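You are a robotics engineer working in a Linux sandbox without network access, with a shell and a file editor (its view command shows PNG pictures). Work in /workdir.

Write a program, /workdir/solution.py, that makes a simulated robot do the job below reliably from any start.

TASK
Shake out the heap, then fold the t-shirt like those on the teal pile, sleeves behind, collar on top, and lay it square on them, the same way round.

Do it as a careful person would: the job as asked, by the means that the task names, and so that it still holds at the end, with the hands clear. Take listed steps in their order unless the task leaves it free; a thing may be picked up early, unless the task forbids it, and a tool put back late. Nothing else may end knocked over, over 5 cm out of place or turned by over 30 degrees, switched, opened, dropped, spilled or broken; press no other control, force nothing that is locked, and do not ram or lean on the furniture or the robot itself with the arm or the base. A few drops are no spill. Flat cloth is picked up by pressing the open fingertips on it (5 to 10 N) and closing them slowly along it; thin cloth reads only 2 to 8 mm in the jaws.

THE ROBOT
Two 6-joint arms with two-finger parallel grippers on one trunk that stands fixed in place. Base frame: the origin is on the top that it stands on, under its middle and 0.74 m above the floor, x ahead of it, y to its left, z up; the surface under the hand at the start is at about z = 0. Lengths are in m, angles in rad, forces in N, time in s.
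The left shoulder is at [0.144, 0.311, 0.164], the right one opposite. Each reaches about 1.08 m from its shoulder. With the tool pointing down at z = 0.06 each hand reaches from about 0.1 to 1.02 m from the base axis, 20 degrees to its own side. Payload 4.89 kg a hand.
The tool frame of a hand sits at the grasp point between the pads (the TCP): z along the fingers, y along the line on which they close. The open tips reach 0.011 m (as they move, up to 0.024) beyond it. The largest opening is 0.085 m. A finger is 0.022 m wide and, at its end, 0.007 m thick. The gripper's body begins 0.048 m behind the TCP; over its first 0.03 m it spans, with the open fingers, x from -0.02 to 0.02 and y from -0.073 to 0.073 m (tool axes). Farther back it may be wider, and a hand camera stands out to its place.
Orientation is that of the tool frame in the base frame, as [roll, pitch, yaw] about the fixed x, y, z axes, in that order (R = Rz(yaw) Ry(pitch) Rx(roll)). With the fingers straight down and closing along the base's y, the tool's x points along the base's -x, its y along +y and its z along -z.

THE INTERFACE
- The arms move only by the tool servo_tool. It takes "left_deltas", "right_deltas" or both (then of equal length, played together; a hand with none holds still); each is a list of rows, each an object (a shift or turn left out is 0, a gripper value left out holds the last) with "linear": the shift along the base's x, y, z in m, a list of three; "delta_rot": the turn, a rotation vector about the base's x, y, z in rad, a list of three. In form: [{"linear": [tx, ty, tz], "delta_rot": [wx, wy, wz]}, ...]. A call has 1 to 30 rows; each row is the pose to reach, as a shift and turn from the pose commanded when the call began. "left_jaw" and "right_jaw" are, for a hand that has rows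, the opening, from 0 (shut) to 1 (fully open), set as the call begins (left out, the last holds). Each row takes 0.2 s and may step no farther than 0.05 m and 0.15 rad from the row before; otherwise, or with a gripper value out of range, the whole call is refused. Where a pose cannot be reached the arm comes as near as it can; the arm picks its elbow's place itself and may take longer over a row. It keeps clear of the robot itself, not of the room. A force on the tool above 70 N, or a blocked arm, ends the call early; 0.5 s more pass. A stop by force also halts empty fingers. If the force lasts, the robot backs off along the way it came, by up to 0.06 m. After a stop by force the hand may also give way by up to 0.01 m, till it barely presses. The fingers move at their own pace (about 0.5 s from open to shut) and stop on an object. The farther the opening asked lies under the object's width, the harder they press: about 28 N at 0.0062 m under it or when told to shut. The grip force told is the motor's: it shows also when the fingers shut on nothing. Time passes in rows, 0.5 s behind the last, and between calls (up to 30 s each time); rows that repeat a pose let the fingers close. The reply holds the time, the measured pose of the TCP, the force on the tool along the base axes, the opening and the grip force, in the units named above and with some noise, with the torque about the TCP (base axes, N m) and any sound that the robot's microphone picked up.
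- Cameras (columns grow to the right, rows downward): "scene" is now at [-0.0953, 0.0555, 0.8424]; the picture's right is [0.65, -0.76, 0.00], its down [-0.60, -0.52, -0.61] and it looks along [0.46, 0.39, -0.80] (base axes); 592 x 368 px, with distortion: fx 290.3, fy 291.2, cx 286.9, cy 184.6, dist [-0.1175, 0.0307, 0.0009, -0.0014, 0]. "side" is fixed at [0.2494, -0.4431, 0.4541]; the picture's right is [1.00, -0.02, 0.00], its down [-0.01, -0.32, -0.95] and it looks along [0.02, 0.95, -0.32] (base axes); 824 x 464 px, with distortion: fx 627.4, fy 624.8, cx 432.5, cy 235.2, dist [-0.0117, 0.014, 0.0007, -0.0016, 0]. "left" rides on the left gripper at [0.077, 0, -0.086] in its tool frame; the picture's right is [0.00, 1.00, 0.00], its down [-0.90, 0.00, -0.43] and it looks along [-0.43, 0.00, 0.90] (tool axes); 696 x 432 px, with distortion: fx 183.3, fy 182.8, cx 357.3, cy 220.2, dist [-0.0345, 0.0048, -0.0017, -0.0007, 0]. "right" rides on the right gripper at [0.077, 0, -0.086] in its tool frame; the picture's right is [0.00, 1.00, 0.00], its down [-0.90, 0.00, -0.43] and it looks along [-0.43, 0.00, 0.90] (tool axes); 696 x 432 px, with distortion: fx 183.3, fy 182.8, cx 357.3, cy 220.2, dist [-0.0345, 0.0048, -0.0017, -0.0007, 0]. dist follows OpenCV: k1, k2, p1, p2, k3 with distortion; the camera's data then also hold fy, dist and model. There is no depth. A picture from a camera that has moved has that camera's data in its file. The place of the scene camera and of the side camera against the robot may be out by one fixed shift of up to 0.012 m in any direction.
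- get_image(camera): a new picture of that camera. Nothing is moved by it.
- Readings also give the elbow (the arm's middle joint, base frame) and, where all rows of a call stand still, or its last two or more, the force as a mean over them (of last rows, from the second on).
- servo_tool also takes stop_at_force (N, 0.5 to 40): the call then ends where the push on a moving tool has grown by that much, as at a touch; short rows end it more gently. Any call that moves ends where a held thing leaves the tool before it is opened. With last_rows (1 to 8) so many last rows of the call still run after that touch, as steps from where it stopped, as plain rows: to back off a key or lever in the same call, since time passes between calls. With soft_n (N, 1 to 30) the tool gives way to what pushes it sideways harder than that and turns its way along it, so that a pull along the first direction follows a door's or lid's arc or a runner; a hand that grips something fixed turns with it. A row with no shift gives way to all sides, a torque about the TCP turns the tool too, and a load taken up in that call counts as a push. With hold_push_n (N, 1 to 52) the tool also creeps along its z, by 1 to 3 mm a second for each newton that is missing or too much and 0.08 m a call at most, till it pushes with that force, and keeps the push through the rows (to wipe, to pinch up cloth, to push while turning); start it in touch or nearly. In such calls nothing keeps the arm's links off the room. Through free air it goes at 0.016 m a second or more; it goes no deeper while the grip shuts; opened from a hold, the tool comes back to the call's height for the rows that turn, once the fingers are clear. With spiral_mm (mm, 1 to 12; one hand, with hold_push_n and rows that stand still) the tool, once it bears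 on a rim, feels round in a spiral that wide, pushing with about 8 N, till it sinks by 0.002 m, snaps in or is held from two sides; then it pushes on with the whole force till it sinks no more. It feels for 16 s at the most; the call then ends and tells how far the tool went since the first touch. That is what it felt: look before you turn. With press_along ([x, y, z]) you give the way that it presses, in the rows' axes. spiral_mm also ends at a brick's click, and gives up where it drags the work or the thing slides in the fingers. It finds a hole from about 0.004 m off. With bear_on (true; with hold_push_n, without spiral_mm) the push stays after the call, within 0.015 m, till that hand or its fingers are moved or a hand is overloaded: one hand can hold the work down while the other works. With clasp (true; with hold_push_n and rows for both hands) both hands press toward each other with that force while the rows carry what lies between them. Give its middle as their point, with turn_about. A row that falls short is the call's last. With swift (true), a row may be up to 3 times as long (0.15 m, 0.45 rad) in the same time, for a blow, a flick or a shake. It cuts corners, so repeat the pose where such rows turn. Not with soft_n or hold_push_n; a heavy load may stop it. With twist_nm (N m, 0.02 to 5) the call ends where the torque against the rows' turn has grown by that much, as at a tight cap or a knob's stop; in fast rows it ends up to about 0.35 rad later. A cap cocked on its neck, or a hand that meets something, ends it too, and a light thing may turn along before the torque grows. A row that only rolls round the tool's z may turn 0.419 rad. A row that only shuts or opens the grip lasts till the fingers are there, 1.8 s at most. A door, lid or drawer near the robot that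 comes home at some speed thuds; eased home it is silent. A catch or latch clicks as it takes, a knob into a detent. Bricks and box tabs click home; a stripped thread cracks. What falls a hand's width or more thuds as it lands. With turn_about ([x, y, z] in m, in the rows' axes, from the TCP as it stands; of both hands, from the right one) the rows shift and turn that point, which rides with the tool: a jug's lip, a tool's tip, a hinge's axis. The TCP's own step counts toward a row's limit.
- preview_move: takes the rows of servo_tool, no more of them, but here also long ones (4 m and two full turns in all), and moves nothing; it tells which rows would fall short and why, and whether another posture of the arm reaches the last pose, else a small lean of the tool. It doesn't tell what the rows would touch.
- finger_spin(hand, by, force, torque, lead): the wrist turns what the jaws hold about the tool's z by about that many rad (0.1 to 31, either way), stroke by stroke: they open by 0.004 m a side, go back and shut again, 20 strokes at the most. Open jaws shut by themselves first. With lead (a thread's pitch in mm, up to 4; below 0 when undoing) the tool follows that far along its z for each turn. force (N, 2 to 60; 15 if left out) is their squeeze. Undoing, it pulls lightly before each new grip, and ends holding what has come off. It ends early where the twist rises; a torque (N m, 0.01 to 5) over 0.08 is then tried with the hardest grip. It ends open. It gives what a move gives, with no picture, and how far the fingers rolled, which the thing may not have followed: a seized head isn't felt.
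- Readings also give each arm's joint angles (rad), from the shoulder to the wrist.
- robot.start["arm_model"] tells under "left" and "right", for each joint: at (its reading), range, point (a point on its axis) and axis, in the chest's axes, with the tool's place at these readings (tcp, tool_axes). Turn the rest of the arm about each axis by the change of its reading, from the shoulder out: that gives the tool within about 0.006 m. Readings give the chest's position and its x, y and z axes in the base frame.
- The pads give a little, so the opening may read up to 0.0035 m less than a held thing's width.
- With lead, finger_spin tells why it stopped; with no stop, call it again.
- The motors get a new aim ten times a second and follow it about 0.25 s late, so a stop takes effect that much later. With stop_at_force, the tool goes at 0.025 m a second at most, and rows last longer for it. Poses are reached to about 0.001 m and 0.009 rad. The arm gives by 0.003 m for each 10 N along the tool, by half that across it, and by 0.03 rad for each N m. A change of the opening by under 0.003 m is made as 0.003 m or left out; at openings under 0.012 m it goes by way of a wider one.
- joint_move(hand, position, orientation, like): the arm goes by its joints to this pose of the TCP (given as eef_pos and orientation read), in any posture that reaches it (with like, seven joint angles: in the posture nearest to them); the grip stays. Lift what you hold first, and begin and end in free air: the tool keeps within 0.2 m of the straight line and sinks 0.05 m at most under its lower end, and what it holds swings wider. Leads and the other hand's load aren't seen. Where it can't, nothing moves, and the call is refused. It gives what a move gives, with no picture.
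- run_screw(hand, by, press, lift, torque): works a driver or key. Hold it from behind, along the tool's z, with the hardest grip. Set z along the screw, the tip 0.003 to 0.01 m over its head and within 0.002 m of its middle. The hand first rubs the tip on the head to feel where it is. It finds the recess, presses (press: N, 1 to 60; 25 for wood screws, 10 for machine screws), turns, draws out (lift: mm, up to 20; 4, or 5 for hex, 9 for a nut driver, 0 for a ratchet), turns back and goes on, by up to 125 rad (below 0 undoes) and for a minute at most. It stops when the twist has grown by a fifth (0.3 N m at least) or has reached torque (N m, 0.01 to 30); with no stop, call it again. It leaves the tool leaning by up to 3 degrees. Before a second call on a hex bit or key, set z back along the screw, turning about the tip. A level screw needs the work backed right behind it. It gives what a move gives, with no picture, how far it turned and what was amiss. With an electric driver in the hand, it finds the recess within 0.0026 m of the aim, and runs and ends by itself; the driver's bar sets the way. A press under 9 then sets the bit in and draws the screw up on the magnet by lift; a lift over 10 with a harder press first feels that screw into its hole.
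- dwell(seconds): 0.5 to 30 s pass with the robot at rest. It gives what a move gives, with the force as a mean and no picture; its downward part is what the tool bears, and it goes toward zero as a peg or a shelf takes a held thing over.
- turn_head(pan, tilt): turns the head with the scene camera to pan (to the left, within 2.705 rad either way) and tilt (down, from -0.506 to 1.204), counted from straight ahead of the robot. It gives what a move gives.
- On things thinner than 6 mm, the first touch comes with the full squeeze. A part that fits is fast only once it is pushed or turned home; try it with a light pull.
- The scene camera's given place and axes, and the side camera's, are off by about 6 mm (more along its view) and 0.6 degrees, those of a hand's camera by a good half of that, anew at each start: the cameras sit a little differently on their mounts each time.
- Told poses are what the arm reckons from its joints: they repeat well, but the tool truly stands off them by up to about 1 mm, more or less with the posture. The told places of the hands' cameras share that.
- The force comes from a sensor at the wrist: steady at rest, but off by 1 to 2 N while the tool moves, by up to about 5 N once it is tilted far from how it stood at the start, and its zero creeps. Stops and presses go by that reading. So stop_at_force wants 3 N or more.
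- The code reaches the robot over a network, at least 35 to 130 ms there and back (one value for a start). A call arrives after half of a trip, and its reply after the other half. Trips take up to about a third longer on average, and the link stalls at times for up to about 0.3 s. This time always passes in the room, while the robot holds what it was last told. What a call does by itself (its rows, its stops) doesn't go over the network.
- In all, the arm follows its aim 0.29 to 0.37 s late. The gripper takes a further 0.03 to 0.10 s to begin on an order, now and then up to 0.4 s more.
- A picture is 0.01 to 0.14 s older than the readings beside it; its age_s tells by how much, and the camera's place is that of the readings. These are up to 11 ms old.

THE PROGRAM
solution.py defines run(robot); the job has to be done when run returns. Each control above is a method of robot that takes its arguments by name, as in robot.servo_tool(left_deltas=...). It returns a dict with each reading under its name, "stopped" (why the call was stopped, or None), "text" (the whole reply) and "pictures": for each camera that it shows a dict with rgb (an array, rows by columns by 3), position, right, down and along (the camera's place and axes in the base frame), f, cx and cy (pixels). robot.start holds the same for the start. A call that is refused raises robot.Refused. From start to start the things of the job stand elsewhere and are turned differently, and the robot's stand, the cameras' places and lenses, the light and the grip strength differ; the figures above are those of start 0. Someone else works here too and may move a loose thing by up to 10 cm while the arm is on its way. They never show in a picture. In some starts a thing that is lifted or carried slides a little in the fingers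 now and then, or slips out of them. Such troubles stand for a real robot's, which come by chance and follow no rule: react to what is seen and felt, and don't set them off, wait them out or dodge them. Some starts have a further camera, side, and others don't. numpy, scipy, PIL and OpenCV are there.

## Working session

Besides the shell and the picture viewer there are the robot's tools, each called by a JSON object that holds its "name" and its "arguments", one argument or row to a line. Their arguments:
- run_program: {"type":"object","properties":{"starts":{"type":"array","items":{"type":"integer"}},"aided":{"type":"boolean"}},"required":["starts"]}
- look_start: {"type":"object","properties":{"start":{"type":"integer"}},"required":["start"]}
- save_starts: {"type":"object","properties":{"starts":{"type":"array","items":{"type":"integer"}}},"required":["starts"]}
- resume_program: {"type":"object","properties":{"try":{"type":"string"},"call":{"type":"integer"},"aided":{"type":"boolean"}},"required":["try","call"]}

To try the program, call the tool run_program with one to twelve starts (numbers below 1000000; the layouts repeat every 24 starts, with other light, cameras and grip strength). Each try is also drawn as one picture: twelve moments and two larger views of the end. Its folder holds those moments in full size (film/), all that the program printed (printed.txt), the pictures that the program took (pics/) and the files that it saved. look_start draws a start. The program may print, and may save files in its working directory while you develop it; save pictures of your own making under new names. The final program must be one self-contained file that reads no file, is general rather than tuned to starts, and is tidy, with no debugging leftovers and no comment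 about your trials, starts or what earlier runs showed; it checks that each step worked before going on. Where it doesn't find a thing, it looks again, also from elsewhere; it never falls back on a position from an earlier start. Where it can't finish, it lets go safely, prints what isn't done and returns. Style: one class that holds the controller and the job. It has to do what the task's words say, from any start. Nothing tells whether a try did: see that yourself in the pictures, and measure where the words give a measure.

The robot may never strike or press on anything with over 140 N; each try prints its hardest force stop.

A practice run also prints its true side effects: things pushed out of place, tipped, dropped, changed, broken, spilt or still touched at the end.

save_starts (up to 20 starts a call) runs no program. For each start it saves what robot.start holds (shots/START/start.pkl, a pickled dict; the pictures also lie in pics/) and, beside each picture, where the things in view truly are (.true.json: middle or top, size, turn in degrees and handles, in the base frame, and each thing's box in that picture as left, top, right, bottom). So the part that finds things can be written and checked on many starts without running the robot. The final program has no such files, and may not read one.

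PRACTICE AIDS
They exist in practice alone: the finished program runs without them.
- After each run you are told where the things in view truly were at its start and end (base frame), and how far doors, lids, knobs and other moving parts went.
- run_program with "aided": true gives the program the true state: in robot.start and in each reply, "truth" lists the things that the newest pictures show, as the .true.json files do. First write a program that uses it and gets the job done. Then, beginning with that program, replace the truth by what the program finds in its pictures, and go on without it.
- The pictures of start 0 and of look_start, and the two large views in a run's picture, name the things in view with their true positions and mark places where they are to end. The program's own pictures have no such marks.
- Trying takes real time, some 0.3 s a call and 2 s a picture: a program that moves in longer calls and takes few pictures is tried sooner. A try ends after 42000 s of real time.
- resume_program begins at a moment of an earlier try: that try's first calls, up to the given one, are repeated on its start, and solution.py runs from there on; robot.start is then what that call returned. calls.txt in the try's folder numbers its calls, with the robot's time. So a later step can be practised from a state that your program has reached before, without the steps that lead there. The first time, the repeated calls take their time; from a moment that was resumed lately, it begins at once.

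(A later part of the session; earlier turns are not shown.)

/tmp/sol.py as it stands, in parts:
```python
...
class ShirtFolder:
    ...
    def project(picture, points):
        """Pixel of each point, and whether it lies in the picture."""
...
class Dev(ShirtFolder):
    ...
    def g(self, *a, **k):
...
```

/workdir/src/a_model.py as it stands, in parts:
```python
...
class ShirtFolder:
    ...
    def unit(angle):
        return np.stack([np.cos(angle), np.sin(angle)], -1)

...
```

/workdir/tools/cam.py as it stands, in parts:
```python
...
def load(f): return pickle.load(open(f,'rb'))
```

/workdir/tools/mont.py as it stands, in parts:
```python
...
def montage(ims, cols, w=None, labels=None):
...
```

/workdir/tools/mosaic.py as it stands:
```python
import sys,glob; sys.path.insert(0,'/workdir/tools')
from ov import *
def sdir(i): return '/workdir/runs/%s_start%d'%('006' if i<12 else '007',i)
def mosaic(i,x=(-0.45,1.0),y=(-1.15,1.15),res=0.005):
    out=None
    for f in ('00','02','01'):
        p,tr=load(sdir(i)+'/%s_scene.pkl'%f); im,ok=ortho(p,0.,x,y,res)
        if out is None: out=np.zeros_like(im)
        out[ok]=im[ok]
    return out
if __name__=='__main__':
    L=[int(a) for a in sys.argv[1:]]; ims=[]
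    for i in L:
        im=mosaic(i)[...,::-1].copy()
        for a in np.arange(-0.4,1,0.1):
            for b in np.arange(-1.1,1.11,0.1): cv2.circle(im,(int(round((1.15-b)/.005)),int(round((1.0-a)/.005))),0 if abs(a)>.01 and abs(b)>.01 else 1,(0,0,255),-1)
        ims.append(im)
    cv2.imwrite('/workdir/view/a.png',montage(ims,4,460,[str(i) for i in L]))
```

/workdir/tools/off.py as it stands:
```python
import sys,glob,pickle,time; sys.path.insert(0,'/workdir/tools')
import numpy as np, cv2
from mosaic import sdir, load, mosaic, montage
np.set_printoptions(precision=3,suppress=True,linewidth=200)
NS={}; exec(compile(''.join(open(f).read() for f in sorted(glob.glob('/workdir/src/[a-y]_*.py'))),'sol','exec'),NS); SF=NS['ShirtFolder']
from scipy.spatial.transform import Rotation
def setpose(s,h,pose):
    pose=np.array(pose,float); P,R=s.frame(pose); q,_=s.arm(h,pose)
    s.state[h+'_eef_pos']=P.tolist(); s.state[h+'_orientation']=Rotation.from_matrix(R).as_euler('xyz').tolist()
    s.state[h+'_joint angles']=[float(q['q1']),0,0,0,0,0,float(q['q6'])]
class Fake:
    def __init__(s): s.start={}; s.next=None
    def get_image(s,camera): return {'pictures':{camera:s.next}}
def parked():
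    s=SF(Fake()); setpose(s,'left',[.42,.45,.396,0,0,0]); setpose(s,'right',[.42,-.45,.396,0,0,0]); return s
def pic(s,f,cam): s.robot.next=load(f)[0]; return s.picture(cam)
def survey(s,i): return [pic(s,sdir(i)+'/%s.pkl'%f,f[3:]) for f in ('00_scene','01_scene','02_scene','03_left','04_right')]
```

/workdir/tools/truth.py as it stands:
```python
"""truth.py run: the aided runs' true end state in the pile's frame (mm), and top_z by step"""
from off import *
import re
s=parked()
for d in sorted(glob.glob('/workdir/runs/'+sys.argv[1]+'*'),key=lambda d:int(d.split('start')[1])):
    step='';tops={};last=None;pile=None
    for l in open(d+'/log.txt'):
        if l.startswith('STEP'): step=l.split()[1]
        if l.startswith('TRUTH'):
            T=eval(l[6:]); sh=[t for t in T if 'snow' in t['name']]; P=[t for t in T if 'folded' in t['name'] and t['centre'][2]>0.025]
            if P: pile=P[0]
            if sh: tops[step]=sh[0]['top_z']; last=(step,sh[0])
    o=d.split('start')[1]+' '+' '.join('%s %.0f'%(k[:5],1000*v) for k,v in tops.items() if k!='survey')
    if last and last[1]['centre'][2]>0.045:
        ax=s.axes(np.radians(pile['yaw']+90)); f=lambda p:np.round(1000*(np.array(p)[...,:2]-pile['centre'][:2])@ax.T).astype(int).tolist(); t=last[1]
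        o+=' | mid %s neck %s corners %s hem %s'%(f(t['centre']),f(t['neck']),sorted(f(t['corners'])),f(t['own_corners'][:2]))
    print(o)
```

View /workdir/view/a.png

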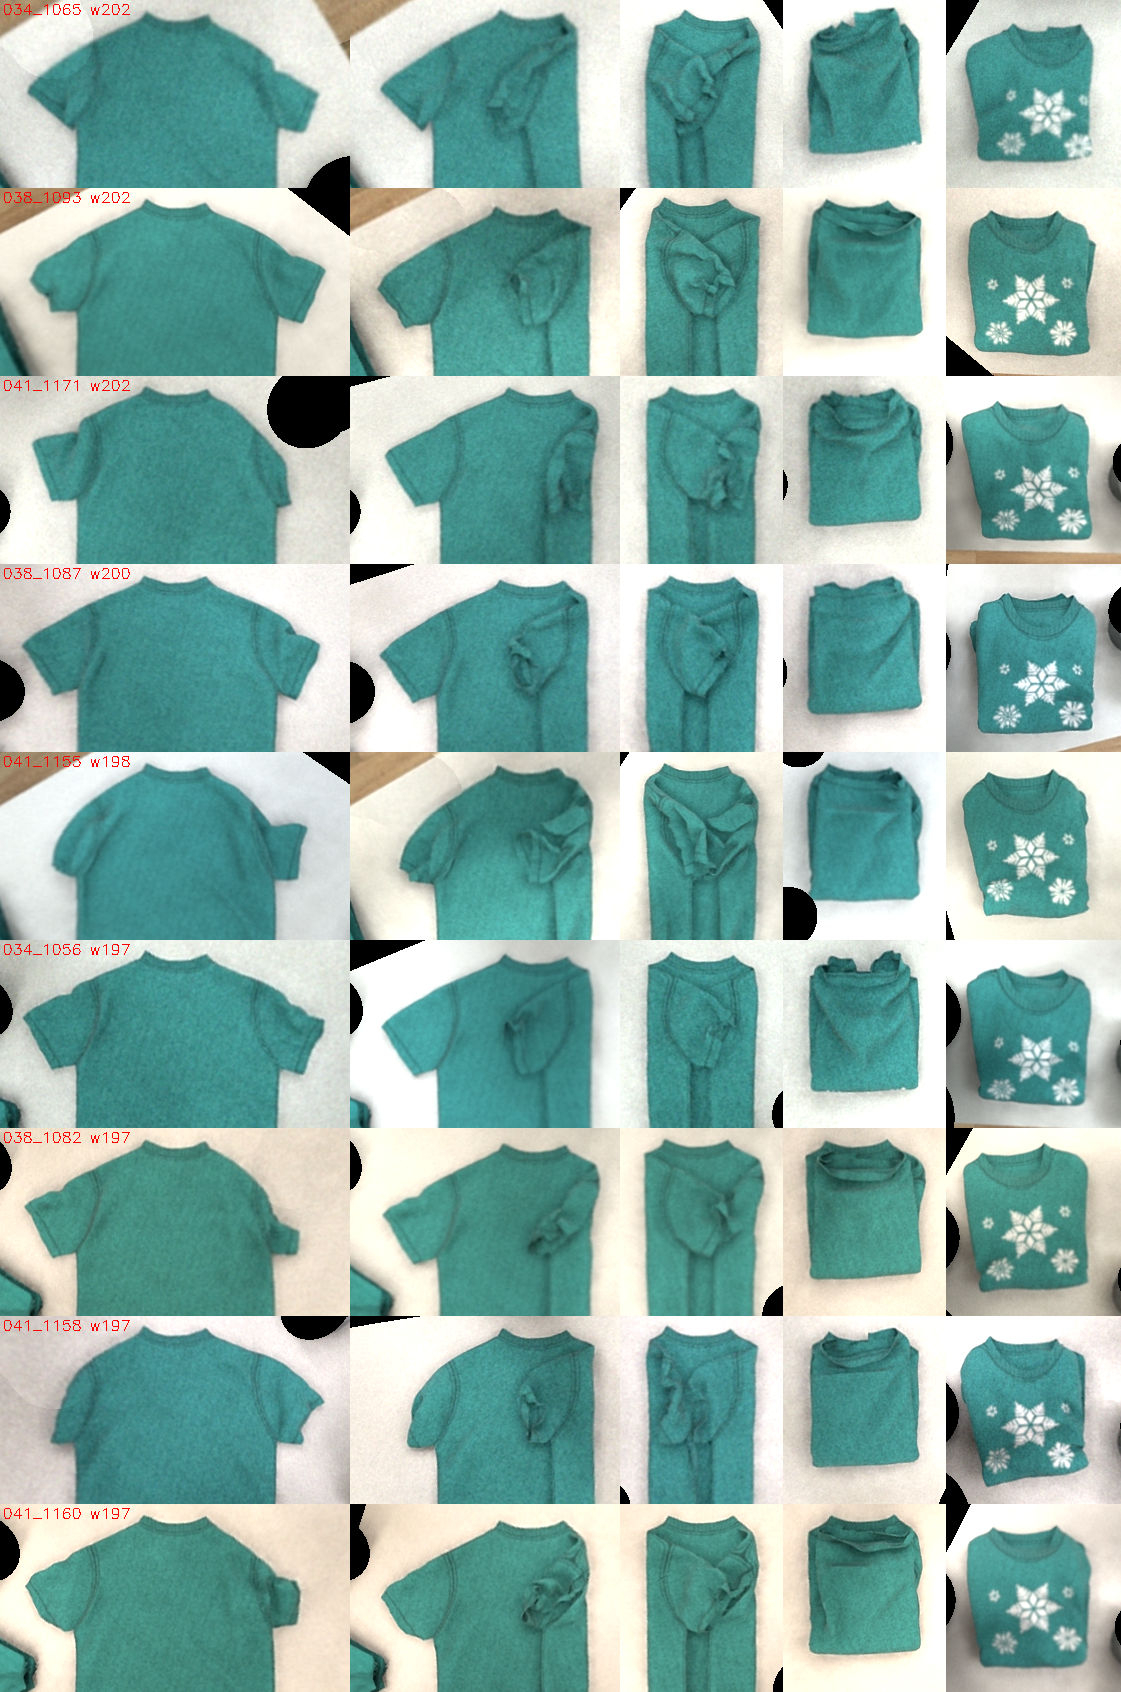

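View /workdir/view/b.png

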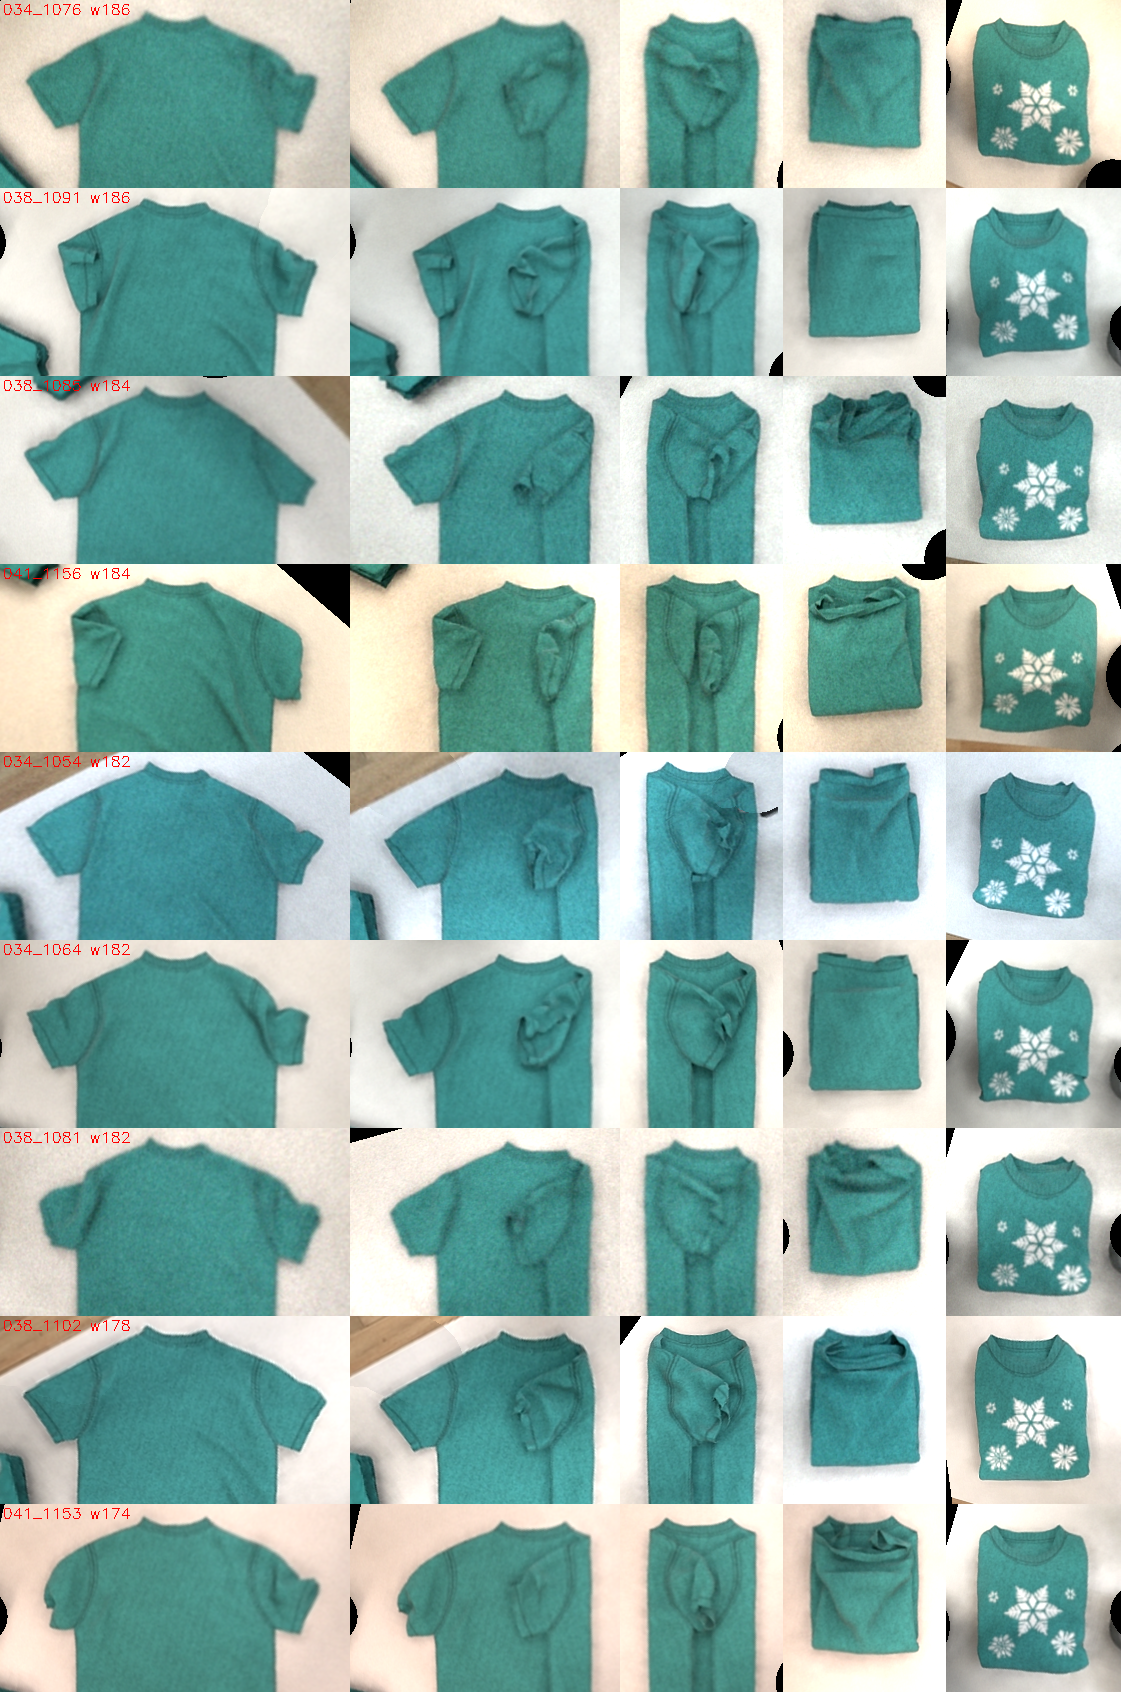

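```bash
cd /workdir && cat tools/sides.py tools/down.py | head -40; for d in runs/034_* runs/038_* runs/041_*; do echo $(basename $d) $(grep PLACE $d/log.txt | cut -c6-26) $(grep -A2 "PLAN stack" $d/log.txt | tail -2 | sed -E 's/.*spin/spin/') $(grep CHECK $d/log.txt | head -1 | sed -E 's/along.*left/left/;s/scores.*aside/aside/' | cut -c12-) "->" $(grep CHECK $d/log.txt | tail -1 | awk '{print $4, $NF}'); done
```

```text
"""sides.py run: outlines flat / after fold 1 / after fold 2 in the flat shirt's frame, collar up"""
from off import *
import re,os
s=parked(); ims=[];lab=[]; K=900
for d in sorted(glob.glob('/workdir/runs/'+sys.argv[1]+'*'),key=lambda d:int(d.split('start')[1])):
    t=open(d+'/log.txt').read(); m=re.findall(r'FLAT \(array\(\[ *(\S+) *, *(\S+) *\]\), np.float64\((\S+)\), np.float64\((\S+)\)\)',t)
    if not m: continue
    x,y,h,Ln=map(float,m[-1]); ax=s.axes(h); neck=np.array([x,y])-Ln/2*s.unit(h); s.table=[(np.array([1.,0]),9,False)]
    g=lambda n:sorted(glob.glob(d+'/[0-9][0-9]_'+n+'.pkl'))
    fs=[f[-1] for f in (g('spread_out_look'),g("fold_side*_look"),g('halve_look') or g('stack_look'),g('halve_look') and g('stack_look')) if f]
    im=np.zeros((520,520,3),'u1'); px=lambda P:np.round(np.c_[260+K*((P-neck)@ax.T)[:,1],40+K*((P-neck)@ax.T)[:,0]]).astype('i4')
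    for v in (-.095,0,.095): cv2.line(im,(int(260+K*v),0),(int(260+K*v),520),(70,70,70))
    for v in (0,.235): cv2.line(im,(0,int(40+K*v)),(520,int(40+K*v)),(70,70,70))
    o=d.split('start')[1]
    for f,col in zip(fs,((255,255,255),(0,255,255),(0,0,255),(0,255,0))):
        p=load(f)[0]; s.pile=p['pile']; sh=s.outline([p],np.array([x,y]),0.006)
        if not sh: continue
        for q in px(sh['points'][sh['depth']<0.002]): cv2.circle(im,tuple(map(int,q)),1,col,-1)
        for k,q in p.get('marks',[]): cv2.drawMarker(im,tuple(map(int,px(q[None])[0])),col,1 if k else 0,12,2)
        loc=(sh['points']-neck)@ax.T
        if col==(0,0,255): o+=' '+' '.join('%4.0f/%4.0f'%tuple(1000*np.percentile(loc[abs(loc[:,0]-st)<0.004,1],(100,0))) for st in (.06,.12,.18,.24,.32,.37))
    print(o); ims.append(im); lab.append(d.split('start')[1])
cv2.imwrite('/workdir/view/a.png',montage(ims,4 if len(ims)>9 else 3,480,lab))
"""down.py run starts: hand pictures before the release and the last check, in the pile's frame"""
from off import *
import os
s=parked(); ims=[];lab=[]; W=int(os.environ.get('W',320)); R=0.19
ds=sorted(glob.glob('/workdir/runs/'+sys.argv[1]+'*'),key=lambda d:int(d.split('start')[1]))
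if len(sys.argv)>2: ds=[d for d in ds if d.split('start')[1] in sys.argv[2].split(',')]
for d in ds:
    fs=[sorted(glob.glob(d+'/[0-9][0-9]_'+n+'.pkl'))[-1] for n in ('stack_downle','stack_downri','check_look')]; P=load(fs[-1])[0]['pile']
    for f in fs:
        p=load(f)[0]; ax=s.axes(P['heading']); t=np.linspace(R,-R,W)
        for k in ('position','right','down','along'): p[k]=np.asarray(p[k])
        loc=np.stack(np.meshgrid(t,t,indexing='ij'),-1); pts=np.concatenate([P['centre']+loc@ax,np.full((W,W,1),P['top']+0.012)],-1)
        u,v,ins=s.project(p,pts); col=cv2.remap(p['rgb'].astype('f4'),u,v,cv2.INTER_CUBIC)
        im=np.ascontiguousarray(np.clip(col*1.4,0,255).astype('u1')[...,::-1])
        px=lambda a,b:(int((R-b)*W/2/R),int((R-a)*W/2/R))
        h=np.array([0.229,0.189])/2
        for e,c in ((0,(0,255,255)),): cv2.rectangle(im,px(*(h+e)),px(*-(h+e)),c,1)
034_start1054 [ 0.34 -0.14] 2.62 c spin 9 leans 0.40 0.18 spin 9 leans 0.15 0.21 over 0.011 left [ 0.001 -0.013 -0.009 0.002 0.002] scores [0.76 0.889 0.867 0.935 0.948] -> 0.011 0.948]
034_start1056 [0.36 0.02] -1.31 cp spin 64 leans 0.29 0.35 spin 64 leans 0.29 0.53 over 0.017 left [ 0.002 -0.002 -0.001 0.002 0.004] scores [0.856 0.957 0.964 0.929 0.956] -> 0.017 0.956]
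034_start1059 [ 0.33 -0.14] 2.61 c spin 22 leans 0.52 0.27 spin 22 leans 0.15 0.23 over 0.007 left [-0.002 -0.007 -0.004 -0.002 -0.001] scores [0.91 0.966 0.924 0.988 0.977] -> 0.007 0.977]
034_start1060 [ 0.42 -0.02] -1.31 ->
034_start1063 [0.32 0.06] -1.26 cp spin 79 leans 0.29 0.57 spin 79 leans 0.20 0.53 over 0.018 left [ 0.007 -0.001 0.001 0.008 0.012] scores [0.829 0.94 0.952 0.857 0.949] -> 0.018 0.949]
034_start1064 [0.36 0.02] -1.31 cp spin 69 leans 0.29 0.53 spin 69 leans 0.29 0.32 over 0.007 left [-0.001 -0.007 -0.002 0.002 0.002] scores [0.796 0.958 0.941 0.957 0.951] -> 0.007 0.951]
034_start1065 [ 0.3 -0.22] 2.62 c spin 35 leans 0.64 0.25 spin 35 leans 0.29 0.25 over 0.020 left [0.022 0.017 0.018 0.017 0.024] scores [0.905 0.878 0.961 0.739 0.968] -> 0.020 0.968]
034_start1067 [0.38 0.08] -1.18 cp ->
034_start1068 [0.4 0.08] 1.05 cpu spin -45 leans 0.29 0.81 spin -45 leans 0.20 0.37 over 0.022 left [ 0.009 -0.001 0. 0.009 0.014] scores [0.715 0.913 0.925 0.873 0.942] -> 0.022 0.941]
034_start1071 [ 0.5 -0.29] -1.66 ->
034_start1075 [0.34 0.04] 0.92 cpu spin -59 leans 0.29 0.57 spin -59 leans 0.20 0.27 over 0.010 left [0.007 0.002 0.004 0.006 0.007] scores [0.918 0.917 0.951 0.936 0.957] -> 0.010 0.957]
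034_start1076 [0.42 0. ] -1.18 cp spin 39 leans 0.20 0.49 spin 39 leans 0.29 0.28 over 0.011 left [0.004 0.002 0.004 0.002 0.003] scores [0.873 0.959 0.943 0.98 0.959] -> 0.011 0.959]
038_start1081 [0.36 0.08] -1.31 cp spin 79 leans 0.20 0.54 spin 79 leans 0.29 0.34 over 0.008 left [0.009 0.007 0.007 0.009 0.01 ] aside 0.014 -> 0.009 0.004
038_start1082 [0.38 0. ] -1.05 cp spin 52 leans 0.29 0.52 spin 52 leans 0.20 0.56 over 0.023 left [-0.01 -0.005 -0.003 -0.011 -0.011] aside -0.022 -> 0.017 -0.001
038_start1084 [ 0.42 -0.02] -1.31 spin 63 leans 0.52 0.06 spin 63 leans 0.40 0.83 over 0.014 left [0.01 0.005 0.007 0.01 0.011] aside 0.013 -> 0.014 0.013
038_start1085 [ 0.49 -0.28] -1.57 spin -53 leans 0.29 0.27 spin -53 leans 0.40 0.42 over 0.007 left [0.012 0.005 0.007 0.01 0.012] aside 0.013 -> 0.006 -0.001
038_start1087 [0.32 0.04] -1.35 cp spin 84 leans 0.20 0.57 spin 84 leans 0.29 0.53 over 0.013 left [0.01 0.008 0.009 0.01 0.013] aside 0.010 -> 0.015 0.004
038_start1089 [ 0.3 -0.22] 2.62 c spin 32 leans 0.64 0.25 spin 32 leans 0.29 0.25 over 0.011 left [0.009 0.005 0.005 0.009 0.009] aside 0.011 -> 0.019 -0.002
038_start1091 [0.38 0.04] -1.05 cp spin 58 leans 0.20 0.54 spin 58 leans 0.29 0.33 over 0.013 left [-0.002 -0.001 0.004 -0.005 -0.001] aside -0.010 -> 0.010 0.001
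038_start1092 [0.42 0.06] 1.18 cpu spin -55 leans 0.29 0.81 spin -55 leans 0.29 0.36 over 0.015 left [ 0. -0.008 -0.003 -0.002 0.003] aside 0.006 -> 0.016 0.005
038_start1093 [ 0.32 -0.13] 2.62 c spin 23 leans 0.52 0.26 spin 23 leans 0.20 0.24 over 0.014 left [-0.006 -0.007 -0.004 -0.007 -0.005] aside -0.007 -> 0.014 -0.007
038_start1094 [0.34 0.08] -1.18 cp spin 57 leans 0.29 0.35 spin 57 leans 0.20 0.27 over 0.013 left [-0.004 -0.003 -0. -0.005 -0.004] aside -0.008 -> 0.009 0.000
038_start1095 [ 0.5 -0.29] -1.66 spin -14 leans 0.29 0.29 spin -14 leans 0.40 0.39 over 0.009 left [-0.004 -0.005 -0.003 -0.004 -0.004] aside -0.006 -> 0.008 -0.005
038_start1102 [ 0.32 -0.13] 2.62 c spin 8 leans 0.40 0.19 spin 8 leans 0.15 0.21 over 0.010 left [-0.006 -0.005 -0.004 -0.007 -0.007] aside -0.008 -> 0.009 -0.008
041_start1152 [0.34 0.08] -1.18 cp spin 61 leans 0.29 0.35 spin 61 leans 0.20 0.53 over 0.014 left [0.004 0.004 0.005 0.003 0.002] aside -0.006 -> 0.013 -0.005
041_start1153 [0.34 0.08] -1.18 cp spin 68 leans 0.29 0.80 spin 68 leans 0.29 0.34 over 0.010 left [-0.002 -0.004 -0. -0.002 -0.003] aside -0.004 -> 0.011 -0.004
041_start1155 [ 0.32 -0.15] 2.58 c spin 20 leans 0.64 0.27 spin 20 leans 0.29 0.23 over 0.023 left [-0.006 -0.008 -0.002 -0.006 -0.006] aside -0.016 -> 0.019 -0.001
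041_start1156 [ 0.4 -0.02] -1.18 spin 70 leans 0.20 0.59 spin 70 leans 0.29 0.80 over 0.015 left [0.005 0.001 0.004 0.007 0.005] aside 0.014 -> 0.011 0.007
041_start1158 [0.34 0.1 ] 1.05 cpu spin -63 leans 0.20 0.79 spin -63 leans 0.40 0.57 over 0.026 left [-0.007 -0.01 -0.006 -0.008 -0.006] aside -0.021 -> 0.025 -0.010
041_start1160 [0.36 0. ] -1.05 cp spin 56 leans 0.29 0.53 spin 56 leans 0.20 0.32 over 0.018 left [-0.003 -0.002 0.002 -0.004 -0.003] aside -0.010 -> 0.010 0.002
041_start1161 [ 0.35 -0.24] -1.27 spin -99 leans 0.14 0.25 spin -99 leans 0.52 0.45 over 0.010 left [0.002 0.005 0.005 0.002 0.001] aside -0.000 -> 0.013 0.000
041_start1162 [0.4 0.04] 1.05 cpu spin -72 leans 0.20 0.52 spin -72 leans 0.29 0.31 over 0.009 left [0.011 0.003 0.006 0.011 0.013] aside 0.007 -> 0.009 0.008
041_start1166 [0.36 0.02] -1.31 cp spin 62 leans 0.29 0.57 spin 62 leans 0.20 0.31 over 0.011 left [-0.001 -0.006 -0.002 -0.002 -0.001] aside -0.004 -> 0.012 -0.004
041_start1169 [0.36 0.02] -0.92 cp spin 44 leans 0.20 0.53 spin 44 leans 0.29 0.57 over 0.016 left [-0.003 -0.003 -0.002 -0.004 -0.003] aside -0.012 -> 0.014 -0.001
041_start1171 [0.34 0.08] -1.31 cp spin 69 leans 0.20 0.57 spin 69 leans 0.29 0.27 over 0.026 left [0.005 0.006 0.007 0.004 0.006] aside -0.010 -> 0.014 0.004
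041_start1172 [ 0.42 -0.04] -1.18 spin 37 leans 0.29 0.48 spin 37 leans 0.20 0.28 over 0.015 left [-0.001 -0.002 0.001 -0.002 -0.003] aside -0.012 -> 0.009 -0.002
```

```bash
cd /workdir && cat > tools/t1.py <<'E'
from off import *
s=parked(); ims=[];lab=[]
for n in sys.argv[2].split(','):
  d='/workdir/runs/%s_start%s'%(sys.argv[1],n); g=lambda k:sorted(glob.glob(d+'/*_'+k+'.pkl'))
  for f in g('stack_hangsi')[-1:]+g('stack_hangsc')[-1:]+g('stack_downle')[-1:]+g('stack_downri')[-1:]+g('check_look')[:1]+g('check_look')[-1:]+g('check_endsi')[-1:]+g('check_endsc')[-1:]:
    p=load(f)[0]; c=np.r_[p['pile']['centre'],0.16 if 'hang' in f else 0.05]
    if 'hang' in f: c[:2]+=0.15*s.unit(p['pile']['heading'])
    z=c-p['position']; z/=np.linalg.norm(z); x=np.cross(z,[0,0,1] if abs(z[2])<0.95 else np.r_[s.unit(p['pile']['heading']),0]); x/=np.linalg.norm(x); y=np.cross(z,x); t=np.linspace(-.17,.17,440)
    u,v,ins=s.project(p,c+t[None,:,None]*x+t[:,None,None]*y); im=cv2.remap(p['rgb'],u.astype('f4'),v.astype('f4'),cv2.INTER_CUBIC)
    ims.append(np.clip(im[...,::-1]*1.5,0,255).astype('u1')); lab.append(n+' '+f.split('/')[-1][:-4])
cv2.imwrite('/workdir/view/a.png',montage(ims,4,440,lab))
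E
cp tools/t1.py tools/close.py; tools/py tools/close.py 041 1158,1155
```

```text
(no output)
```

View /workdir/view/a.png

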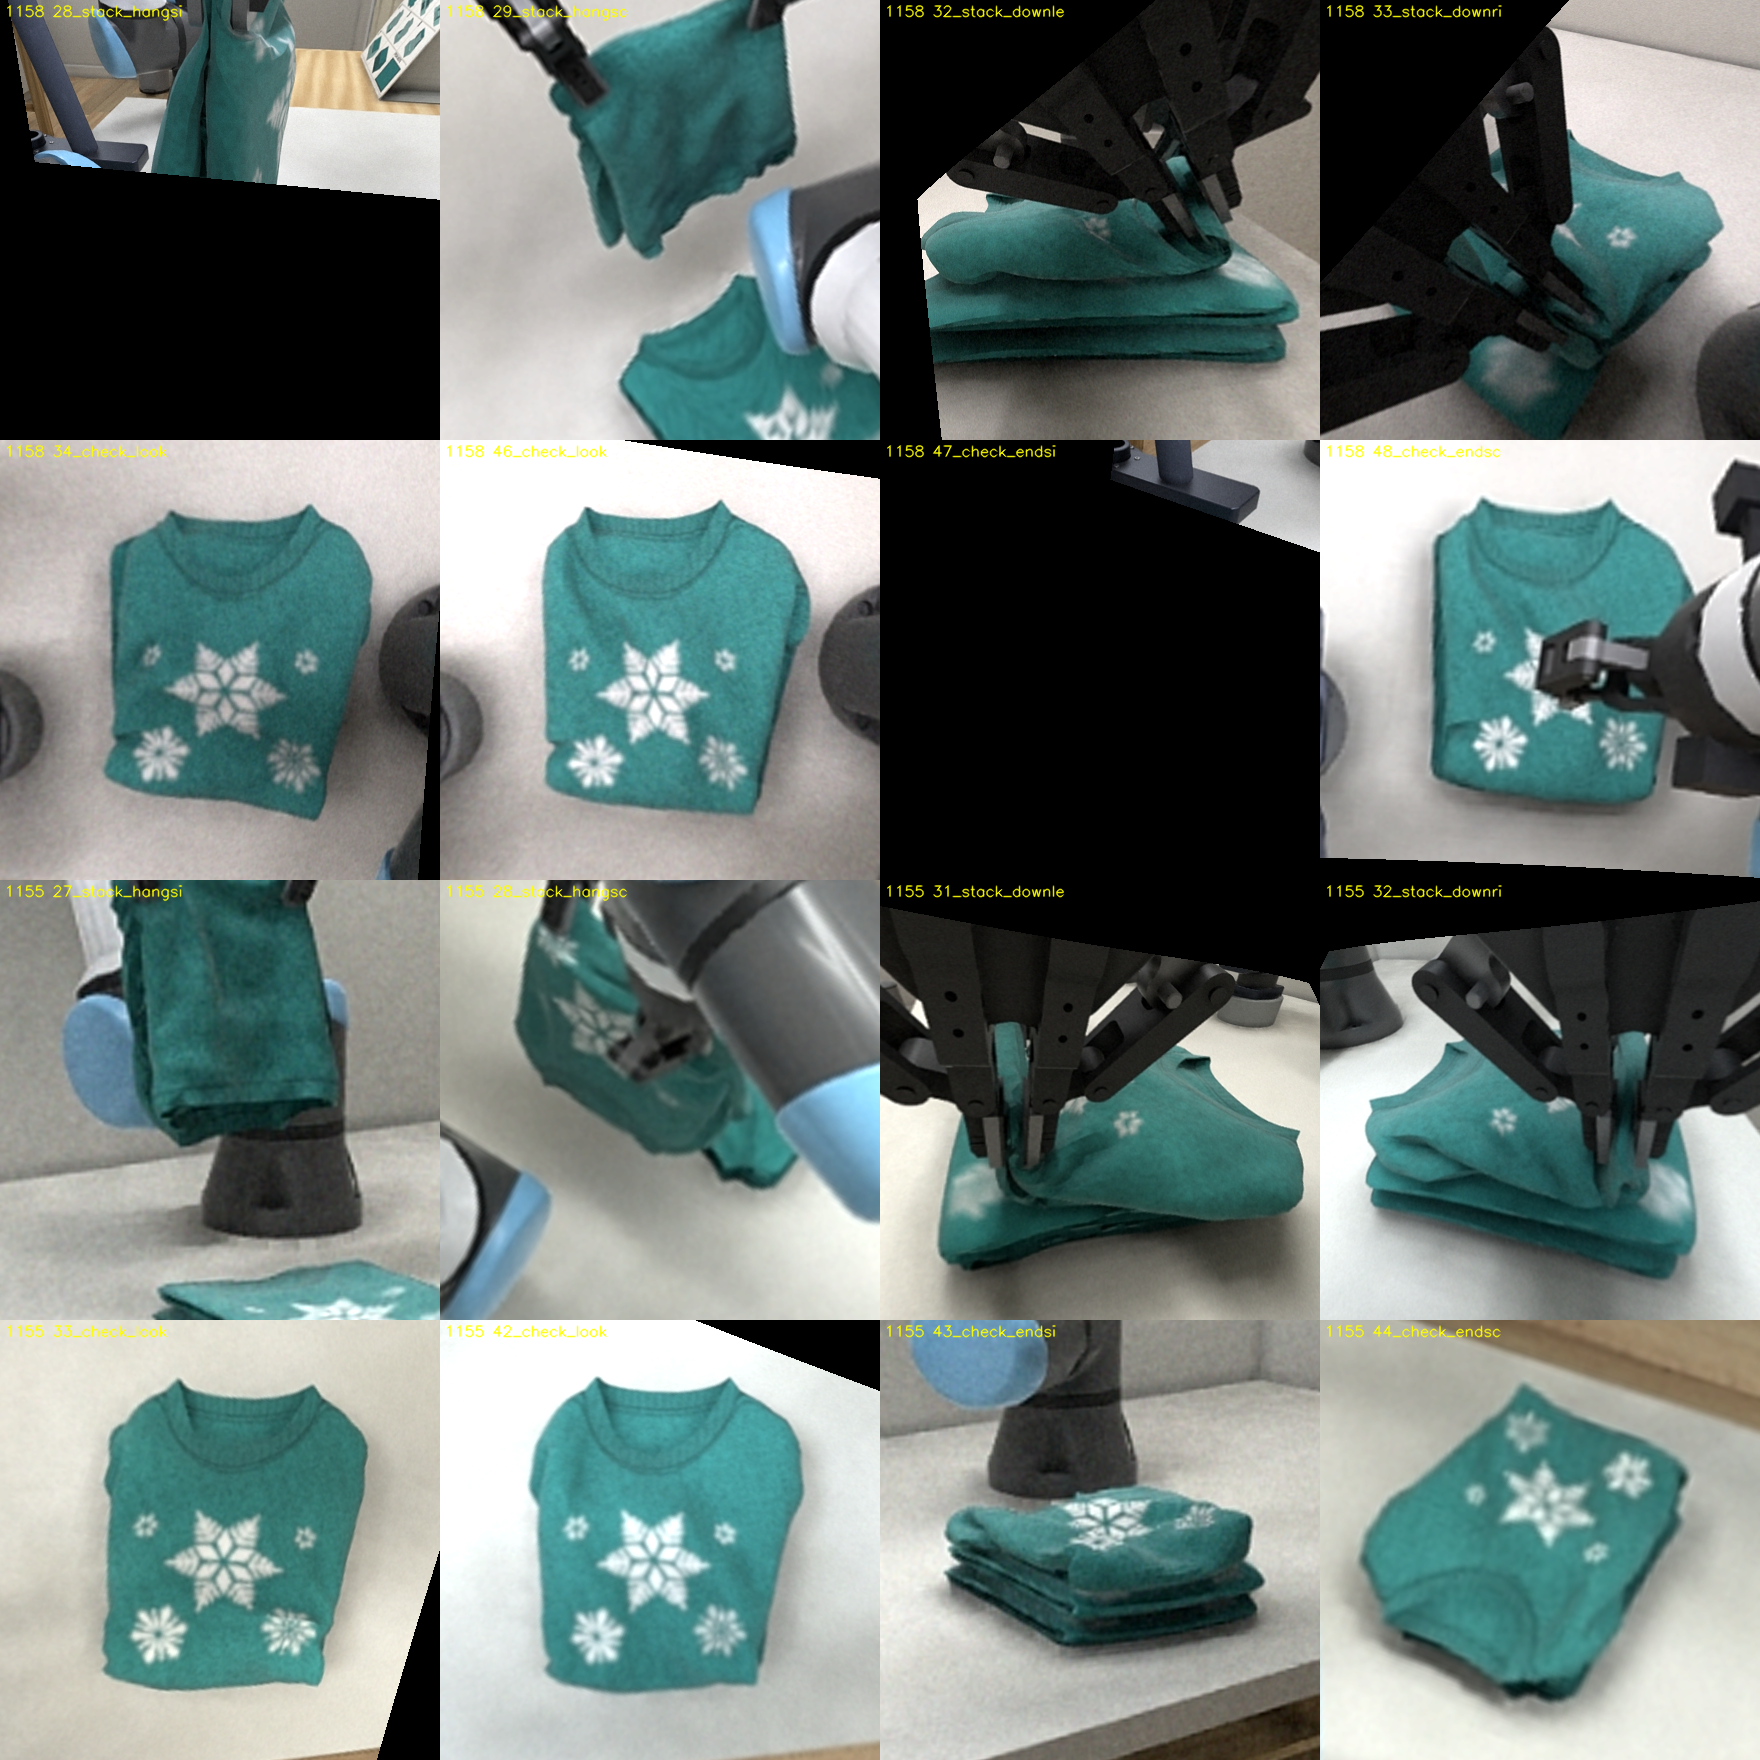

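```bash
cd /workdir && tools/py tools/truth.py 038; cat > tools/t1.py <<'E'
from off import *
rows=pickle.load(open('/tmp/al.pkl','rb'))
ims=[r[2][:175,:350] for r in rows]; ims+= [np.zeros_like(ims[0])]*(-len(ims)%5)
cv2.imwrite('/workdir/view/a.png',np.vstack([np.hstack(ims[i:i+5]) for i in range(0,len(ims),5)]))
E
tools/py tools/t1.py
```

```text
1081 sprea 111 shake 34 turn_ 27 fold_ 39 halve 37 stack 108 squar 80 check 80 | mid [-19, -2] neck [100, 0] corners [[-109, -85], [-105, 83], [82, -95], [103, 55]] hem [[60, 16], [74, -42]]
1082 sprea 111 shake 42 turn_ 29 fold_ 33 halve 40 stack 107 squar 80 check 80 | mid [-8, 0] neck [116, -9] corners [[-103, -82], [-103, 86], [95, 98], [98, -95]] hem [[67, 9], [59, -53]]
1084 sprea 111 shake 39 turn_ 33 fold_ 37 halve 36 stack 106 squar 84 take_ 84 | mid [-18, 5] neck [99, 9] corners [[-110, 81], [-108, -82], [82, 87], [94, -87]] hem [[58, 57], [88, -64]]
1085 sprea 111 shake 38 turn_ 22 fold_ 31 halve 39 stack 107 squar 80 check 80 | mid [-14, -1] neck [106, -4] corners [[-107, -86], [-95, 83], [95, 76], [101, -83]] hem [[79, 5], [70, -35]]
1087 sprea 111 shake 36 turn_ 23 fold_ 33 halve 34 stack 111 squar 79 check 79 | mid [-23, -1] neck [93, 6] corners [[-115, -84], [-111, 88], [69, 99], [75, -89]] hem [[72, 24], [72, -59]]
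1089 sprea 110 shake 40 turn_ 27 fold_ 39 halve 45 stack 111 squar 78 check 78 | mid [-14, -3] neck [104, -6] corners [[-108, 86], [-105, -73], [83, -110], [112, 48]] hem [[53, 18], [87, -64]]
1091 sprea 111 shake 42 turn_ 31 fold_ 34 halve 48 stack 110 squar 81 check 81 | mid [-14, 0] neck [113, 2] corners [[-116, -76], [-102, 87], [102, -76], [118, 56]] hem [[72, 16], [73, -39]]
1092 sprea 111 shake 38 turn_ 36 fold_ 37 halve 44 stack 105 squar 81 check 81 | mid [-22, -1] neck [94, 8] corners [[-124, 63], [-106, -90], [73, 92], [96, -80]] hem [[47, 40], [58, -11]]
1093 sprea 111 shake 41 turn_ 24 fold_ 30 halve 32 stack 110 squar 76 check 76 | mid [-15, -2] neck [104, -12] corners [[-109, 85], [-106, -87], [87, 86], [95, -89]] hem [[71, 46], [82, -57]]
1094 sprea 111 shake 40 turn_ 21 fold_ 27 halve 36 stack 106 squar 76 check 76 | mid [-13, 1] neck [109, -1] corners [[-110, 81], [-100, -89], [92, 98], [98, -88]] hem [[56, 36], [74, -34]]
1095 sprea 111 shake 45 turn_ 31 fold_ 46 halve 40 stack 105 squar 85 check 85 | mid [-12, 0] neck [106, -10] corners [[-106, -89], [-106, 78], [87, 85], [96, -95]] hem [[67, 15], [76, -32]]
1102 sprea 106 shake 41 turn_ 21 fold_ 40 halve 39 stack 110 squar 80 check 80 | mid [-15, 0] neck [112, -12] corners [[-111, -82], [-106, 80], [108, 58], [122, -65]] hem [[48, 39], [65, -13]]
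```

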